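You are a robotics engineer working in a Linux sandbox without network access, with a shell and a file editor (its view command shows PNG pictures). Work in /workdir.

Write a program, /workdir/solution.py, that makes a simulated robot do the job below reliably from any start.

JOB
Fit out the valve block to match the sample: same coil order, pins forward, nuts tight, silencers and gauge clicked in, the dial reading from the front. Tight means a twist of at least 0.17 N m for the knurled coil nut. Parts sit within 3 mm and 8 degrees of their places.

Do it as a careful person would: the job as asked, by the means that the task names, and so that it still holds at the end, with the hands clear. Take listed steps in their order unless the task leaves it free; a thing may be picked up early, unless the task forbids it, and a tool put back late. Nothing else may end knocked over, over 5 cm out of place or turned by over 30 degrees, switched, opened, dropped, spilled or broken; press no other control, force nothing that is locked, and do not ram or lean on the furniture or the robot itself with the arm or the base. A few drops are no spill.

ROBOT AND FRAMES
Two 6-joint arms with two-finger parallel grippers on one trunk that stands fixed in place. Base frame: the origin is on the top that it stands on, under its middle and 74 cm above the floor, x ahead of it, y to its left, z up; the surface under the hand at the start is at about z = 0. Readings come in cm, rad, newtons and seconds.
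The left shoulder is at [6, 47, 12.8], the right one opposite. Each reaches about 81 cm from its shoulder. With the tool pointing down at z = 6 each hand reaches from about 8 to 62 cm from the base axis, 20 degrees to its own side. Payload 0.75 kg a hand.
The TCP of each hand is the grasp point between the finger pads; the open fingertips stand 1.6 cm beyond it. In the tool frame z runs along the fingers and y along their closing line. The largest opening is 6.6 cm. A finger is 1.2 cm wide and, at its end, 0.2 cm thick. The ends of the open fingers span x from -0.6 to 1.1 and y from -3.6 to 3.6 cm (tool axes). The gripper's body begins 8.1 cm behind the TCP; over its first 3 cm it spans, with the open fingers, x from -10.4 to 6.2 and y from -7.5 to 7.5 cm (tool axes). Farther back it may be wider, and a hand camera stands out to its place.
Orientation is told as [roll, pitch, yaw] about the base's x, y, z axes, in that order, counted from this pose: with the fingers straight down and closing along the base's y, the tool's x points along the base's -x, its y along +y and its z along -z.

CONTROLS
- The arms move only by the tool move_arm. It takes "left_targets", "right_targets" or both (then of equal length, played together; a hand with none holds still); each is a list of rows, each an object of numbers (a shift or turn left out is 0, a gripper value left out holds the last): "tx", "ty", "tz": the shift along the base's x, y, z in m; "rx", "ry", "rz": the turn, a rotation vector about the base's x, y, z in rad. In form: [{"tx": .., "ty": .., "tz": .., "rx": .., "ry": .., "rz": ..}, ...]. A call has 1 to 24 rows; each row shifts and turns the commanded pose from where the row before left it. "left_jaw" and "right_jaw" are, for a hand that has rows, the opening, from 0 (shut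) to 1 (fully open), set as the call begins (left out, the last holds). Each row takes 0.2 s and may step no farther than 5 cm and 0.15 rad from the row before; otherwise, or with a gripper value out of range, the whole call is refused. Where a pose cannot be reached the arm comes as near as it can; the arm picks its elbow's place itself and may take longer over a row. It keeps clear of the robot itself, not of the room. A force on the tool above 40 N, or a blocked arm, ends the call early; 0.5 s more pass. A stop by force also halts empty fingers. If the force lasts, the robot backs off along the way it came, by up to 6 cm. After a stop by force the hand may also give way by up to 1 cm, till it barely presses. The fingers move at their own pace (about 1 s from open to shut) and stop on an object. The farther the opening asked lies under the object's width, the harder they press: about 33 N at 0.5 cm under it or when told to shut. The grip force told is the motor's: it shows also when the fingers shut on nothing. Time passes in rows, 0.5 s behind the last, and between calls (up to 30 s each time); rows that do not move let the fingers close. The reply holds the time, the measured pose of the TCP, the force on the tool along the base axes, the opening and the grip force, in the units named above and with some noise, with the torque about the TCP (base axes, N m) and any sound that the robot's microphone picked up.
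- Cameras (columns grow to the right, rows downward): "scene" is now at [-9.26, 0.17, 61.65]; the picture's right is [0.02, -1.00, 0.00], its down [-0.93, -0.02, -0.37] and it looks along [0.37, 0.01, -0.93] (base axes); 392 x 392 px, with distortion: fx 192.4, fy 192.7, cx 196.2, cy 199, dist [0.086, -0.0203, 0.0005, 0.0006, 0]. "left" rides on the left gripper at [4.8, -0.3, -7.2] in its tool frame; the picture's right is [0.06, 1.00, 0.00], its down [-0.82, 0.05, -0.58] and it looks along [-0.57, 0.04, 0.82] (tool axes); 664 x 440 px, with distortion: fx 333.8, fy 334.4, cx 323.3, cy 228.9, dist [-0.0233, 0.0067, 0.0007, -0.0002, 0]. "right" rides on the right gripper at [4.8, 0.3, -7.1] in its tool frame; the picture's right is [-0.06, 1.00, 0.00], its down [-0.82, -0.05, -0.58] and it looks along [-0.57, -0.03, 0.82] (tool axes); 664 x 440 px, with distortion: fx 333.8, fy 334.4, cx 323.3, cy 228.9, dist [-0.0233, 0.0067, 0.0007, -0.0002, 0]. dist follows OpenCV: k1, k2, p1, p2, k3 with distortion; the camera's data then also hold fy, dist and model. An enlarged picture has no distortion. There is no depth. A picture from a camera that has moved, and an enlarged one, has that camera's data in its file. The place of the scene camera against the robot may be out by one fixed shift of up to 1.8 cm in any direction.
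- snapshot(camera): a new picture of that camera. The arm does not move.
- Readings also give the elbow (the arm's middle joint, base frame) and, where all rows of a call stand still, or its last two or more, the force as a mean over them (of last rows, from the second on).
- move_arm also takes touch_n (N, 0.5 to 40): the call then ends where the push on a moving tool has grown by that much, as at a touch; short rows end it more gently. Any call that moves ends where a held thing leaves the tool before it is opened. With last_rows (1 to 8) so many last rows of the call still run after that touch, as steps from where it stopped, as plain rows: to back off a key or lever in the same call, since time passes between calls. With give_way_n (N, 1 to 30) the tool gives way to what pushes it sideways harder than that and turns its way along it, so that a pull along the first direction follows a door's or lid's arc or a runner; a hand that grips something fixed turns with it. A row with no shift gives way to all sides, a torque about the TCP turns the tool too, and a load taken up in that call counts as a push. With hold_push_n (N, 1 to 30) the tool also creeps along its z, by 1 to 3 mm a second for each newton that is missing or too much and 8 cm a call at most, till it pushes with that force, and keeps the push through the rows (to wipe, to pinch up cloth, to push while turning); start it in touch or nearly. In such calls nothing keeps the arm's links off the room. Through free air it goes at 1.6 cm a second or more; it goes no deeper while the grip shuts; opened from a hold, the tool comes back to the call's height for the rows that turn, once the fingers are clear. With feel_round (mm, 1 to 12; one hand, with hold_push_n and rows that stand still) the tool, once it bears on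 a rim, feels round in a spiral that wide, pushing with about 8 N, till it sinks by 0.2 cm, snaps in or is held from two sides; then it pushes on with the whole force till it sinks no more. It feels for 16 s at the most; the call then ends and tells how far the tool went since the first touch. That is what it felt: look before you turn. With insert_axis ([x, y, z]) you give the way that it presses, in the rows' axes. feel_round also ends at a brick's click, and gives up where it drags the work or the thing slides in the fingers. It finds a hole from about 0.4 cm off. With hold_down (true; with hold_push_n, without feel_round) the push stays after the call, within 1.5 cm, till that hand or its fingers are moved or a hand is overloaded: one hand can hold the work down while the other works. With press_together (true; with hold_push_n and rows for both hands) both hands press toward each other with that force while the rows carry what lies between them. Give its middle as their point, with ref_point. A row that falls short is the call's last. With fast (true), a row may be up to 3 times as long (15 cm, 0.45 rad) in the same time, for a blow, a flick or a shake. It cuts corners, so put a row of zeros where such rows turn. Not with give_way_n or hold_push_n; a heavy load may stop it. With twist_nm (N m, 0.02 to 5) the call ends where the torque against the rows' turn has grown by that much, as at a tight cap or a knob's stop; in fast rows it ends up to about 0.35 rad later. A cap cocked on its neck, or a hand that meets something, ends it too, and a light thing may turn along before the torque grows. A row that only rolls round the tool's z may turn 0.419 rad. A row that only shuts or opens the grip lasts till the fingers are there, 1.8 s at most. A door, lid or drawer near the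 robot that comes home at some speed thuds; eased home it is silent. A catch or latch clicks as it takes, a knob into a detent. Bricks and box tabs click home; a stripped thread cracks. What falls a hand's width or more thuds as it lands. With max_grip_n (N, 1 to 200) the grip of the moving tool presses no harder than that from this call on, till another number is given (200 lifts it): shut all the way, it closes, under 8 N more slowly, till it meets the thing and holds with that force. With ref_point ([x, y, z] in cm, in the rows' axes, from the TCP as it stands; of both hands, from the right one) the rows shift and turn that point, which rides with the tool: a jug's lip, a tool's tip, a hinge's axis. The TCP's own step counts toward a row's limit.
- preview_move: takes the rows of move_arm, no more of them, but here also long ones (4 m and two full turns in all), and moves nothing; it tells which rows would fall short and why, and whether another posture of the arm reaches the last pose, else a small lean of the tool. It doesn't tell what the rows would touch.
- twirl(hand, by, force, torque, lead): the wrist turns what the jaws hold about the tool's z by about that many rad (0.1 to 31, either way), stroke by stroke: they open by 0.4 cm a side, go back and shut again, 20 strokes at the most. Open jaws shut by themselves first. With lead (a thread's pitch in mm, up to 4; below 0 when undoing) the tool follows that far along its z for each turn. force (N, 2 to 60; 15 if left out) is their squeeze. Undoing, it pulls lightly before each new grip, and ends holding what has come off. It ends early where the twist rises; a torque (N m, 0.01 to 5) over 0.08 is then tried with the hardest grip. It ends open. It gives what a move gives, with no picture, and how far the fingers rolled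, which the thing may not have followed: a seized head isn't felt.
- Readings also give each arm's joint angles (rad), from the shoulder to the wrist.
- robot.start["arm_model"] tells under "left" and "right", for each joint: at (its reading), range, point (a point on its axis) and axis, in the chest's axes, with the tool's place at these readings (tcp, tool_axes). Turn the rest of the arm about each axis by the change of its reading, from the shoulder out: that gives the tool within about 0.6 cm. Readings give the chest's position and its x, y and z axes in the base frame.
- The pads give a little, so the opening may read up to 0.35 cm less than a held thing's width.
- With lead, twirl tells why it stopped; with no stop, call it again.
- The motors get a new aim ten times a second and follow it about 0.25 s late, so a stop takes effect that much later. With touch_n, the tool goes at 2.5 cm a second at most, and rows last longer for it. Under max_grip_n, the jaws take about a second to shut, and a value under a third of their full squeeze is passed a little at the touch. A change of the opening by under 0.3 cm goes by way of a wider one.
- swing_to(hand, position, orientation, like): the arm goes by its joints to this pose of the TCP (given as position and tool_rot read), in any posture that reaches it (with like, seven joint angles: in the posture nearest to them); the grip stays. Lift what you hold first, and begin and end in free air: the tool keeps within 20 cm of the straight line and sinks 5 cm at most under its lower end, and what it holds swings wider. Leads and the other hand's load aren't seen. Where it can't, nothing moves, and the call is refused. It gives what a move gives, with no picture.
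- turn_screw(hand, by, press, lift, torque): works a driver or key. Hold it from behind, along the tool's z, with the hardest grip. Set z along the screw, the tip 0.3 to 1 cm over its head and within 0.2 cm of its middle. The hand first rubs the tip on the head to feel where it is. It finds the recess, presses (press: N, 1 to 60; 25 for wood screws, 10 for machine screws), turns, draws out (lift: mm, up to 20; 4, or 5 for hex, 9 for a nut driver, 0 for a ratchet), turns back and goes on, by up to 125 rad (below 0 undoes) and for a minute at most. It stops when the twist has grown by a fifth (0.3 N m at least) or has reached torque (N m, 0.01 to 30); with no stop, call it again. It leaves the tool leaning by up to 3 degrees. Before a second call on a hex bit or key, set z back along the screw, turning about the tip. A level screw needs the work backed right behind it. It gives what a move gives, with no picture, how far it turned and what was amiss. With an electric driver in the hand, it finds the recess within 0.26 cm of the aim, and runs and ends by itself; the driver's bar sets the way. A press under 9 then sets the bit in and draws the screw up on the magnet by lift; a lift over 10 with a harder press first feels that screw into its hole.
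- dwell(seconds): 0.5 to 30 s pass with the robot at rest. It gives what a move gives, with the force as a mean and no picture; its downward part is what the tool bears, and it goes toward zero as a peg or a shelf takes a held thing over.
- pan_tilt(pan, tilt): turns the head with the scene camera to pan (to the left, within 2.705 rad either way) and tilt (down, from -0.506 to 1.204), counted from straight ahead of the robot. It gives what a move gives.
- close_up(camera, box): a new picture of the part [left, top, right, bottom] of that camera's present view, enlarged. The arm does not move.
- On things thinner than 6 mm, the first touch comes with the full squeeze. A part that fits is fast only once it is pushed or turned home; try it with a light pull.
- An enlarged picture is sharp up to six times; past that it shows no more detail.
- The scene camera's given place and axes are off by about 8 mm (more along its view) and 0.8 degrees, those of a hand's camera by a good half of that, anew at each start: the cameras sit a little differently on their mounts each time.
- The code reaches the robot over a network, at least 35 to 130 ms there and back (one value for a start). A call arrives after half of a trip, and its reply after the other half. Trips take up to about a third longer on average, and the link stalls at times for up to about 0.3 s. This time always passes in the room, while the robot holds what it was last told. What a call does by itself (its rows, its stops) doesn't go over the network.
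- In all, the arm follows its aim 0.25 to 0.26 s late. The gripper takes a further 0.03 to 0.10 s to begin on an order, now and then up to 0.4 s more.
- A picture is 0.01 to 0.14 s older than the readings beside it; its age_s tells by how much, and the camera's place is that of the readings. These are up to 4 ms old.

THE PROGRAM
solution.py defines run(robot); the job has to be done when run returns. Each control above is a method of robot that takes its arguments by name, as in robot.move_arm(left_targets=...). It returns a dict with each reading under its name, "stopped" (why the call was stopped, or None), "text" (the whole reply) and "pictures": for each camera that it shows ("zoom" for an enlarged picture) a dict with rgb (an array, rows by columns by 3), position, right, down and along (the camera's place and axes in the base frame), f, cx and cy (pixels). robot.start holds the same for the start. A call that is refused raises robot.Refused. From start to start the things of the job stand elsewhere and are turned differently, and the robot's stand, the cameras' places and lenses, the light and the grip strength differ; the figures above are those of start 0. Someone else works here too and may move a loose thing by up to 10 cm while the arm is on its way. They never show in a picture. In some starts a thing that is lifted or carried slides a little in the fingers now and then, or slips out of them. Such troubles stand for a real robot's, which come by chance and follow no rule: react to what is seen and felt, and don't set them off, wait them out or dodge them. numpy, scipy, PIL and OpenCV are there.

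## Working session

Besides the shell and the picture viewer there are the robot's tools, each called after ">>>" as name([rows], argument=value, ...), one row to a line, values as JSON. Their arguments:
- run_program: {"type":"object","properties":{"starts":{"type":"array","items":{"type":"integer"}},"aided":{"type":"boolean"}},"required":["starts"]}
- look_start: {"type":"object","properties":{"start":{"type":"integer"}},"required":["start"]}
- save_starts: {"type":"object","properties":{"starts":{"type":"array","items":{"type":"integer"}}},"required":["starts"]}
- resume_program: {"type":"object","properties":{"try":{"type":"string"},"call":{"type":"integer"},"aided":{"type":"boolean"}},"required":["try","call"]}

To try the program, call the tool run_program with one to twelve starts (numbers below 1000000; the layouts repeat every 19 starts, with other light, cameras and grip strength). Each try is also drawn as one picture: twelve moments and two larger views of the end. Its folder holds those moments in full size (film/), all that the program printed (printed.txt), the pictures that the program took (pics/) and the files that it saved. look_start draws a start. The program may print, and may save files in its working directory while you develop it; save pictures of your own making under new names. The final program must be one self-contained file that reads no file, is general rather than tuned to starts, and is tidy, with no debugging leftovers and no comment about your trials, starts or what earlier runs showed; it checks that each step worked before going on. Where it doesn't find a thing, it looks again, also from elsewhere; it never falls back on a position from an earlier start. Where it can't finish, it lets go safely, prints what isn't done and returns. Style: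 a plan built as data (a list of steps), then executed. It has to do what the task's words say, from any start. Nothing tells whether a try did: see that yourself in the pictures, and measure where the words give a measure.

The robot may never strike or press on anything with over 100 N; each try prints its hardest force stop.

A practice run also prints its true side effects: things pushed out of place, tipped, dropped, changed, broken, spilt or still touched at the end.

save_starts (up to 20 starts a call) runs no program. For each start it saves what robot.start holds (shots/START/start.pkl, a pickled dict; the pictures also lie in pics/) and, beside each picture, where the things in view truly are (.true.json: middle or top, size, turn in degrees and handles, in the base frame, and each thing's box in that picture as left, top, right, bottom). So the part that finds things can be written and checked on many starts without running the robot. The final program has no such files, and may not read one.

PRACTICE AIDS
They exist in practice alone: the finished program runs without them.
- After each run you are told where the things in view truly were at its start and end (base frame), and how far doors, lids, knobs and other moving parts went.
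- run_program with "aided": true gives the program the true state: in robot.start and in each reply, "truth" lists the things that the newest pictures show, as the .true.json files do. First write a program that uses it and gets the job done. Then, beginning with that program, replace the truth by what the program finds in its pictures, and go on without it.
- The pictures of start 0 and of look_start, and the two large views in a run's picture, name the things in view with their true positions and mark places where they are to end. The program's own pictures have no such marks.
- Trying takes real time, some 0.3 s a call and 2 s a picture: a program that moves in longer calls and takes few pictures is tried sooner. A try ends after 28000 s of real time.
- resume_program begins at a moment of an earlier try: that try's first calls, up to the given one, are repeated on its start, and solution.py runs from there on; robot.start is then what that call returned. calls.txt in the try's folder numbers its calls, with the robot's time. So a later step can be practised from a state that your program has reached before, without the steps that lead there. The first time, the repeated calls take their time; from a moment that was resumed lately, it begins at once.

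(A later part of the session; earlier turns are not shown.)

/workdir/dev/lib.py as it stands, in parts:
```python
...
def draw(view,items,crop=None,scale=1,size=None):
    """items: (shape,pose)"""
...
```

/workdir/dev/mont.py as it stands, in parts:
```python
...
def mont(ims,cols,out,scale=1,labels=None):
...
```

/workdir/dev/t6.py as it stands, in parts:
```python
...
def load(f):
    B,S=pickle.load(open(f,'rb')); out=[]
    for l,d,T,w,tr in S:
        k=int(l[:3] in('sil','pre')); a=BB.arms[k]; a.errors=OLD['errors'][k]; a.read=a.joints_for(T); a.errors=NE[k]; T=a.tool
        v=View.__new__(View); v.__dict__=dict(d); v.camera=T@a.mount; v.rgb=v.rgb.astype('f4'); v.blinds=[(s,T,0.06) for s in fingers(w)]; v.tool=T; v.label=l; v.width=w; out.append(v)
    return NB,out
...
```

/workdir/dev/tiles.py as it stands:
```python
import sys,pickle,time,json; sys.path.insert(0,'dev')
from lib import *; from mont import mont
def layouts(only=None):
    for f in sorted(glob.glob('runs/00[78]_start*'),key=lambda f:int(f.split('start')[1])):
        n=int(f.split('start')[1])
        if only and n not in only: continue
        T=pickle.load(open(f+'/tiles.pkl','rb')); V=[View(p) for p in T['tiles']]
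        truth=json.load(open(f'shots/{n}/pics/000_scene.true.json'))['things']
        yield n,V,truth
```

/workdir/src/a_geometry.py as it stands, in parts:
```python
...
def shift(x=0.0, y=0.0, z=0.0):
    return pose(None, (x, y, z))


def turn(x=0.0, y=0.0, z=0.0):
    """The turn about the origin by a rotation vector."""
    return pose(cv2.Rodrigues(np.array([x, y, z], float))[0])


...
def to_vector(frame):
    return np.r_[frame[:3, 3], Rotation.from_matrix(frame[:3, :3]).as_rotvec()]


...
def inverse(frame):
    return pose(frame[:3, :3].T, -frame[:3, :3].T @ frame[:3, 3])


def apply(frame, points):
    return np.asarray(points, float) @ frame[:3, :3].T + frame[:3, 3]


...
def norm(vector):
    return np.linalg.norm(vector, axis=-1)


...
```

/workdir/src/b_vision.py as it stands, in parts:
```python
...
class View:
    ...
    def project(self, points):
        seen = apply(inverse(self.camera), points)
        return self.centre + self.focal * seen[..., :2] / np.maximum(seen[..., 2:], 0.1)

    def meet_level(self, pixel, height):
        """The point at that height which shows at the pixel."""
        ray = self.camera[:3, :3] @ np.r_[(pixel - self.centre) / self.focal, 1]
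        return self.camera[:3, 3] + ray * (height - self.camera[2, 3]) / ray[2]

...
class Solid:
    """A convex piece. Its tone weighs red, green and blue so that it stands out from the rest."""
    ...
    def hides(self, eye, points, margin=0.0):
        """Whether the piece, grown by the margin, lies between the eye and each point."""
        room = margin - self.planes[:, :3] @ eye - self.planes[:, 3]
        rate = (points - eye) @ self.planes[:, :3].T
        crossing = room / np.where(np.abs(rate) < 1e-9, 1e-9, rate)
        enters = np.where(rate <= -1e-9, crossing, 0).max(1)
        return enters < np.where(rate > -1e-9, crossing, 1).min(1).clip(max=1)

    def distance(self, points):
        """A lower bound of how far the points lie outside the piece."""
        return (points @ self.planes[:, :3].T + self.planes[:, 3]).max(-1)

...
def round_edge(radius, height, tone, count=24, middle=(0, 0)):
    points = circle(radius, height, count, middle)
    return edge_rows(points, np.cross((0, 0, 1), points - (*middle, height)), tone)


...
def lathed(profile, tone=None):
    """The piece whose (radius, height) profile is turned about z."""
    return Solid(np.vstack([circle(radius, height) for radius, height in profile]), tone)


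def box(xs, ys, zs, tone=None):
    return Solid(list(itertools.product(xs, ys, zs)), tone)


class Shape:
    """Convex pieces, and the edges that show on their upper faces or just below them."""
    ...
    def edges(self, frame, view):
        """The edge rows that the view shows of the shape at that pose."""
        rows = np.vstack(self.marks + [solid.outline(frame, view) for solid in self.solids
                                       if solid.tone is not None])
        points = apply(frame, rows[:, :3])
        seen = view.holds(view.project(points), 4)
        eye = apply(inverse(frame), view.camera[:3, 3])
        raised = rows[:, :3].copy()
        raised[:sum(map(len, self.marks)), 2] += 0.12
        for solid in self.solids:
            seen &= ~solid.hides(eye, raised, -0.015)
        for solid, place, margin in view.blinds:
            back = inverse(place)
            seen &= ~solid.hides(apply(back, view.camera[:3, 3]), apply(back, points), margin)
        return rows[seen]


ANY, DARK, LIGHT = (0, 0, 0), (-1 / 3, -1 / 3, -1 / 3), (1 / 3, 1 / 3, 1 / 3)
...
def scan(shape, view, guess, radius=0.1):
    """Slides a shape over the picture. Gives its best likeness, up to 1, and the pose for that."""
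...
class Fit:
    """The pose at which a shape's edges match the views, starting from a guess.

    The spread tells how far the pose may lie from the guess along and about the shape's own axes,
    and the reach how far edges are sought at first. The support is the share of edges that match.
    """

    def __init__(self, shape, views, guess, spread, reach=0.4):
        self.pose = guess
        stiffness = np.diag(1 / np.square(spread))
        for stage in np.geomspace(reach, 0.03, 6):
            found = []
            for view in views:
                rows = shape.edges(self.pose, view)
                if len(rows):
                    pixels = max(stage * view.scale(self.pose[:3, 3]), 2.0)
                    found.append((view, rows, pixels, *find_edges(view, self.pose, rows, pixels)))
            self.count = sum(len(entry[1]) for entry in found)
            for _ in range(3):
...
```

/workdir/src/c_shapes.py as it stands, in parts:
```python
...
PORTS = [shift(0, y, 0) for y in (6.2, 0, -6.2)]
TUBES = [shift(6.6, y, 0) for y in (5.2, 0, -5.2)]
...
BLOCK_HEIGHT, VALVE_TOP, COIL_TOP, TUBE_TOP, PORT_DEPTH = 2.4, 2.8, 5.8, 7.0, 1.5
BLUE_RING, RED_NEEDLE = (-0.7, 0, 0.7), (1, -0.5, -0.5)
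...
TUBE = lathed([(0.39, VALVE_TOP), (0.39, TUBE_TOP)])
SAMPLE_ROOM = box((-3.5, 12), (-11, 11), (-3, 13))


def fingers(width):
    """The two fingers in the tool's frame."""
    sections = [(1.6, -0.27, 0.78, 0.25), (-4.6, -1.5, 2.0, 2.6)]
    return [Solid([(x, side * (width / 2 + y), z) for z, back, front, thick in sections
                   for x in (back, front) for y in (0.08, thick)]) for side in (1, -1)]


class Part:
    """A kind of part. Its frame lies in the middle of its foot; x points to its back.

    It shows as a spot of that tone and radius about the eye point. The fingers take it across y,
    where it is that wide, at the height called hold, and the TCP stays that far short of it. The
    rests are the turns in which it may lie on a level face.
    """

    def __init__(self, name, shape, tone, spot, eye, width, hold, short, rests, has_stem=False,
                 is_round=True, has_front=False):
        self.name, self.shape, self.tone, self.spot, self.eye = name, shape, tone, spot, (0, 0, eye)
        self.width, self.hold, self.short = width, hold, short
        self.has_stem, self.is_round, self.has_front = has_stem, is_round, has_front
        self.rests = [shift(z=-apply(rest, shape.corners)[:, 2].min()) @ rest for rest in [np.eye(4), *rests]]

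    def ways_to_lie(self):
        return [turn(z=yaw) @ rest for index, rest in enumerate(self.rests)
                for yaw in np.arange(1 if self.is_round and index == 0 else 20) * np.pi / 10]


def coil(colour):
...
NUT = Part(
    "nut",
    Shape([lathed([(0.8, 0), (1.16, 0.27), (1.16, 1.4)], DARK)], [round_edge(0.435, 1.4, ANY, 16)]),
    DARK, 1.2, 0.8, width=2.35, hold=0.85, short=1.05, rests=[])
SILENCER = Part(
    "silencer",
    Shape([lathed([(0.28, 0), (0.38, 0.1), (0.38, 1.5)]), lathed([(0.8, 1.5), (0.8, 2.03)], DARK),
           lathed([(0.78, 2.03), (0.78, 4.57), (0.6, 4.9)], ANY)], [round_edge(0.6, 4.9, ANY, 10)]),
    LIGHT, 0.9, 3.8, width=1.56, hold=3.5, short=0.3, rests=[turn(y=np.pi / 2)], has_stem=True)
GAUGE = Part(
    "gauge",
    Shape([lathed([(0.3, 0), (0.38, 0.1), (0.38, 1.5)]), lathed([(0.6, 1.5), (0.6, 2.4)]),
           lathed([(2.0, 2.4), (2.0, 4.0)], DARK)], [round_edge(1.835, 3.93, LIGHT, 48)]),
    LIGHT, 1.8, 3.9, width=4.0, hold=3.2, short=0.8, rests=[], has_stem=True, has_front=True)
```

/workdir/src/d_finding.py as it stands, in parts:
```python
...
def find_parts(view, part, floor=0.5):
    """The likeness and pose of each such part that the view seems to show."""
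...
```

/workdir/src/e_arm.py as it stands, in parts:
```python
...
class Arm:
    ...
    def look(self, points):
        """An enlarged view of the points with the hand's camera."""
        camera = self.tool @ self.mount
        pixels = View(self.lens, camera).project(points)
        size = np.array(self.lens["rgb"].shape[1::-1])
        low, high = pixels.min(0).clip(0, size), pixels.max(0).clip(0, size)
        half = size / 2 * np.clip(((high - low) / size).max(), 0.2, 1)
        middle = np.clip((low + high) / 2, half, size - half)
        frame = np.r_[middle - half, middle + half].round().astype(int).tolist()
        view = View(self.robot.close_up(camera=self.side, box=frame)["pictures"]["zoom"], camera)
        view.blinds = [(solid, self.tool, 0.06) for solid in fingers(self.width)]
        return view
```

View /workdir/v/a.png

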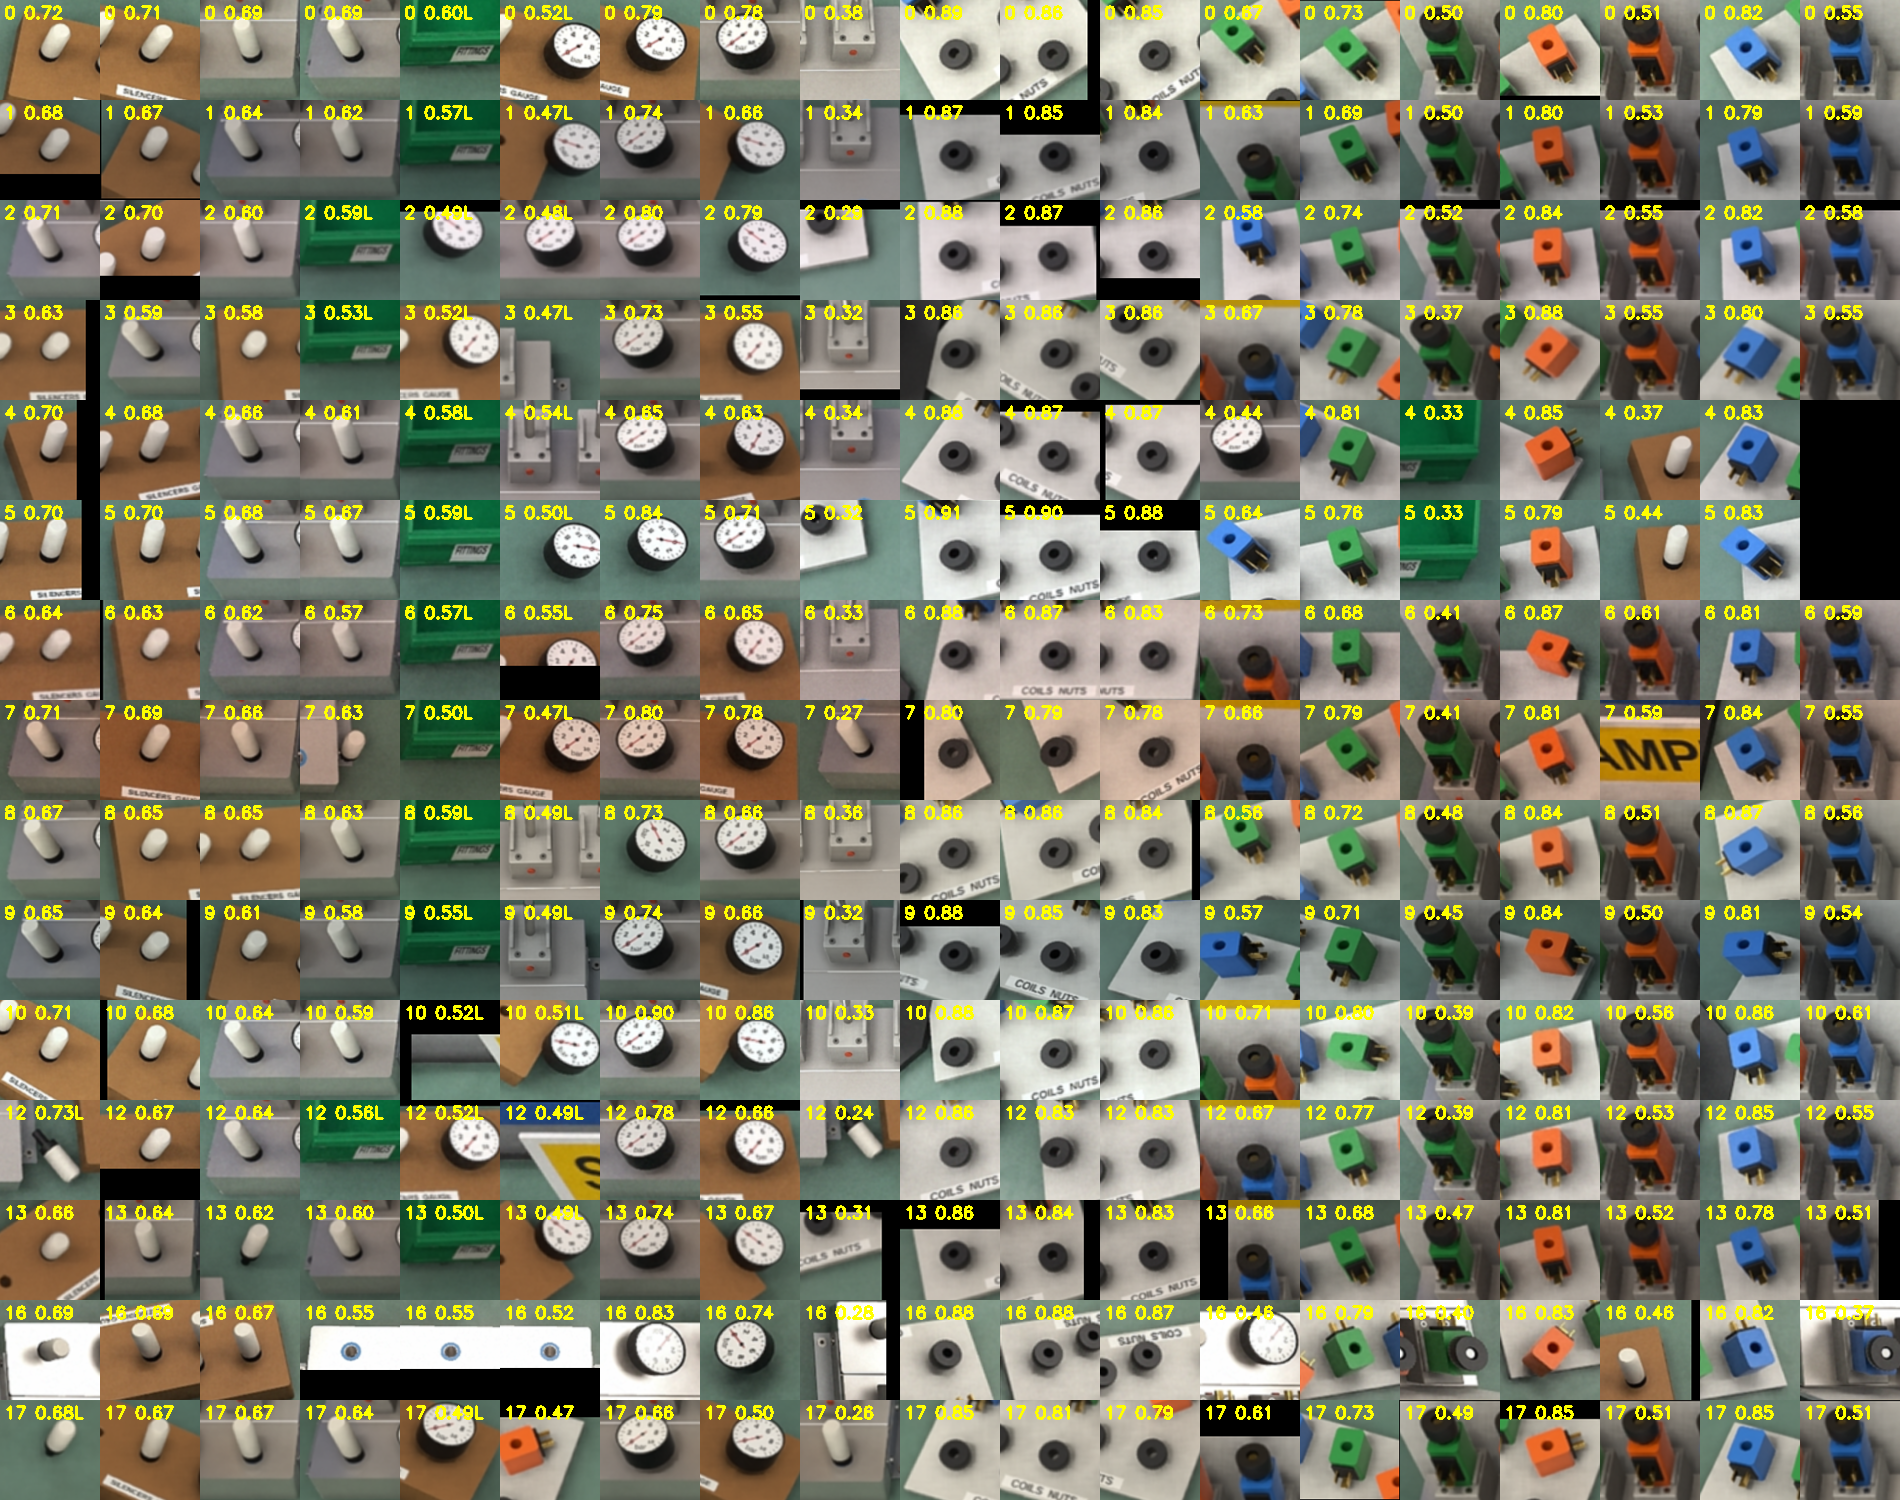

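```bash
cd /workdir; python - <<'E'
s=open('src/b_vision.py').read()
s=s.replace('''    def distance(self, points):''','''    def moved(self, frame):
        return Solid(apply(frame, self.corners), self.tone)

    def distance(self, points):''')
s=s.replace('''    The spread tells how far the pose may lie from the guess along and about the shape's own axes,
    and the reach how far edges are sought at first. The support is the share of edges that match.
    """

    def __init__(self, shape, views, guess, spread, reach=0.4):
        self.pose = guess
        stiffness = np.diag(1 / np.square(spread))
''','''    The spread tells how far the pose may lie from the guess along and about the given axes, and
    the reach how far edges are sought at first. The support is the share of edges that match.
    """

    def __init__(self, shape, views, guess, spread, reach=0.3, axes=np.eye(4)):
        self.pose = guess
        weighed = np.kron(np.eye(2), (inverse(axes) @ guess)[:3, :3]) / np.reshape(spread, (6, 1))
        stiffness = weighed.T @ weighed
''')
s=s.replace('''        for solid, place, margin in view.blinds:
            back = inverse(place)
            seen &= ~solid.hides(apply(back, view.camera[:3, 3]), apply(back, points), margin)
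        return rows[seen]
''','''        for solid, margin in view.blinds:
            seen &= ~solid.hides(view.camera[:3, 3], points, margin)
        return rows[seen]
''')
open('src/b_vision.py','w').write(s)

s=open('src/c_shapes.py').read()
s=s.replace('''SAMPLE_ROOM = box((-3.5, 12), (-11, 11), (-3, 13))
''','''SAMPLE_ROOM = box((-2.5, 11), (-10, 10), (-BLOCK_HEIGHT, 13))
POLE = lathed([(3.0, 0), (3.0, 60)])
''')
s=s.replace('''class Part:''','''def hand_points(width):
    """Points all over the fingers, the camera and the gripper's body, in the tool's frame."""
    points = [np.linspace(*finger.corners[np.argsort(finger.corners[:, 2])].reshape(2, 4, 3).mean(1)[:, None]
                          + 0, 2) for finger in ()]
    for side in (1, -1):
        for x_tip, x_root in ((-0.4, -1.5), (0.25, 0.25), (0.9, 2.0)):
            for y_tip, y_root in ((0, 0), (0.3, 2.6)):
                points.append(np.linspace((x_tip, side * (width / 2 + y_tip), 1.6),
                                          (x_root, side * (width / 2 + y_root), -4.6), 9))
    points.append(list(itertools.product(np.linspace(-10.4, 6.2, 9), np.linspace(-7.5, 7.5, 7), (-8.1, -11.1))))
    points.append(list(itertools.product((3.5, 5.2, 7.0), (-2.2, 0, 2.2), (-6.0, -8.0))))
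    return np.vstack(points)


class Part:''').replace('''    points = [np.linspace(*finger.corners[np.argsort(finger.corners[:, 2])].reshape(2, 4, 3).mean(1)[:, None]
                          + 0, 2) for finger in ()]
''','''    points = []
''')
s=s.replace('''    def ways_to_lie(self):''','''    def solids(self, frame):
        return [solid.moved(frame) for solid in self.shape.solids]

    def ways_to_lie(self):''')
s=s.rstrip('\n')+'''

COIL_SEATS = [tube @ shift(z=VALVE_TOP) for tube in TUBES]
NUT_SEATS = [tube @ shift(z=COIL_TOP) for tube in TUBES]
PORT_SEATS = [port @ shift(z=-PORT_DEPTH) for port in PORTS]
SAMPLE_COILS = [Solid(apply(seat, coil(np.array(RED_NEEDLE)).shape.solids[0].corners)) for seat in COIL_SEATS]
SAMPLE = Shape(SAMPLE_COILS + [solid for part, seat in zip([NUT] * 3 + [SILENCER, GAUGE, SILENCER], NUT_SEATS + PORT_SEATS)
                               for solid in part.solids(seat)],
               [round_edge(1.835, 3.93 - PORT_DEPTH, LIGHT, 48)])


'''
open('src/c_shapes.py','w').write(s)

s=open('src/d_finding.py').read()
s+='''def find_sample(view, gauge):
    """The pose of a finished block around that gauge and its coils' colours; None if there is none."""
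    middle = view.meet_level(view.project(apply(gauge, GAUGE.eye)), BLOCK_HEIGHT - PORT_DEPTH + GAUGE.eye[2])
    scans = [scan(SAMPLE, view, shift(*middle[:2], BLOCK_HEIGHT) @ turn(z=yaw), 1.0)
             for yaw in np.arange(90) * np.pi / 45]
    frame = Fit(SAMPLE, [view], max(scans, key=lambda entry: entry[0])[1], [1, 1, 1, 0.01, 0.01, 0.05]).pose
    colours = []
    for body in SAMPLE_COILS:
        middle = body.corners.mean(0)
        points = np.vstack([middle + (body.corners - middle) * (1, 1, share) for share in (-0.7, -0.2, 0.3, 0.8)])
        eye = apply(inverse(frame), view.camera[:3, 3])
        shown = ~np.any([solid.hides(eye, points, -0.15) for solid in SAMPLE.solids], axis=0)
        seen = view.colours(view.project(apply(frame, middle + 0.9 * (points[shown] - middle))))
        tint = norm(seen - seen.mean(1, keepdims=True))
        colours.append(np.median(seen[tint >= np.percentile(tint, 70)], axis=0))
    tones = [coil(colour).tone for colour in colours]
    coloured = all(colour @ tone > 0.3 * colour.mean() for colour, tone in zip(colours, tones))
    if scan(SAMPLE, view, frame)[0] > 0.45 and coloured:
        return frame, colours
    return None


'''
s=s.replace("    tones = [coil(colour).tone for colour in colours]\n    coloured = all(colour @ tone > 0.3 * colour.mean() for colour, tone in zip(colours, tones))\n","    coloured = all(norm(colour - colour.mean()) > 0.3 * colour.mean() for colour in colours)\n")
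open('src/d_finding.py','w').write(s)
s=open('src/e_arm.py').read()
s=s.replace("view.blinds = [(solid, self.tool, 0.06) for solid in fingers(self.width)]","view.blinds = [(solid.moved(self.tool), 0.06) for solid in fingers(self.width)]")
open('src/e_arm.py','w').write(s)
E
sed -i 's/v.blinds=\[(s,T,0.06) for s in fingers(w)\]/v.fields={}; v.blinds=[(s.moved(T),0.06) for s in fingers(w)]/' dev/t6.py
cat > dev/t10.py <<'E'
from tiles import *
ims=[];lab=[]
for n,V,truth in layouts():
    F=sorted([(l,fr,i) for i,v in enumerate(V) for l,fr in find_parts(v,GAUGE) if l>0.45],key=lambda e:-e[0]); t0=time.time()
    for l,fr,i in F:
        r=find_sample(V[i],fr)
        if r: 
            print(n,round(scan(SAMPLE,V[i],r[0])[0],2),to_vector(r[0])[[0,1,2,5]],np.round(r[1]).astype(int).tolist(),round(time.time()-t0,1)); ims.append(draw(V[i],[(SAMPLE,r[0])],(apply(r[0],(3,0,3)),11),size=280))
        else: print(n,'no',fr[:2,3])
mont(ims,6,'v/a.png')
E
python dev/t10.py
```

```text
0 no [ 22.862 -30.771]
0 0.8 [41.03  24.944  3.269  0.012] [[41, 92, 46], [151, 69, 29], [41, 79, 124]] 3.1
1 0.71 [41.473 28.732  1.919  0.006] [[29, 68, 35], [111, 49, 22], [29, 57, 100]] 1.0
1 no [ 11.874 -29.679]
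2 0.7 [46.371 27.201  1.149 -0.008] [[40, 78, 42], [132, 58, 30], [37, 66, 115]] 1.1
2 no [ 17.873 -33.605]
3 0.71 [35.222 36.011  1.624  0.008] [[33, 74, 36], [128, 55, 23], [31, 62, 104]] 1.1
3 no [  7.002 -22.144]
4 0.7 [48.916 28.152  3.492 -0.004] [[35, 66, 35], [118, 51, 28], [33, 57, 95]] 0.9
4 no [ 36.712 -25.895]
5 no [ 21.788 -31.683]
5 0.75 [47.081 31.003  3.52  -0.   ] [[39, 88, 46], [143, 65, 30], [39, 76, 128]] 1.6
6 0.69 [39.49  28.103 -0.488  0.005] [[35, 73, 37], [132, 55, 25], [36, 64, 107]] 0.7
6 no [ 13.636 -27.672]
7 0.75 [32.604 26.94   1.598 -0.014] [[35, 74, 33], [140, 54, 18], [40, 63, 100]] 0.8
7 no [ 25.207 -26.473]
8 no [ 22.85 -28.73]
8 0.76 [36.981 29.001  3.573  0.013] [[36, 78, 37], [134, 59, 24], [35, 66, 107]] 1.8
9 0.76 [36.957 34.411  2.785  0.01 ] [[27, 63, 30], [102, 46, 20], [23, 52, 90]] 1.4
9 no [  5.752 -21.759]
10 0.78 [37.889 32.767  0.787  0.01 ] [[40, 93, 48], [153, 71, 30], [41, 79, 131]] 1.1
10 no [ 14.146 -27.724]
12 0.77 [32.862 28.112  2.442 -0.002] [[38, 82, 43], [134, 59, 28], [36, 70, 118]] 0.9
12 no [ 16.038 -26.632]
13 0.71 [36.3   20.157  0.978  0.007] [[33, 69, 35], [122, 51, 23], [33, 59, 97]] 0.9
13 no [ 10.807 -27.045]
16 0.57 [ -4.101 -23.449   1.796   3.135] [[81, 128, 85], [187, 98, 67], [85, 114, 162]] 0.9
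16 no [ 9.692 26.41 ]
17 0.74 [42.915 24.346  3.649 -0.004] [[37, 81, 40], [136, 59, 25], [36, 69, 110]] 1.2
17 no [ 34.356 -23.353]
```

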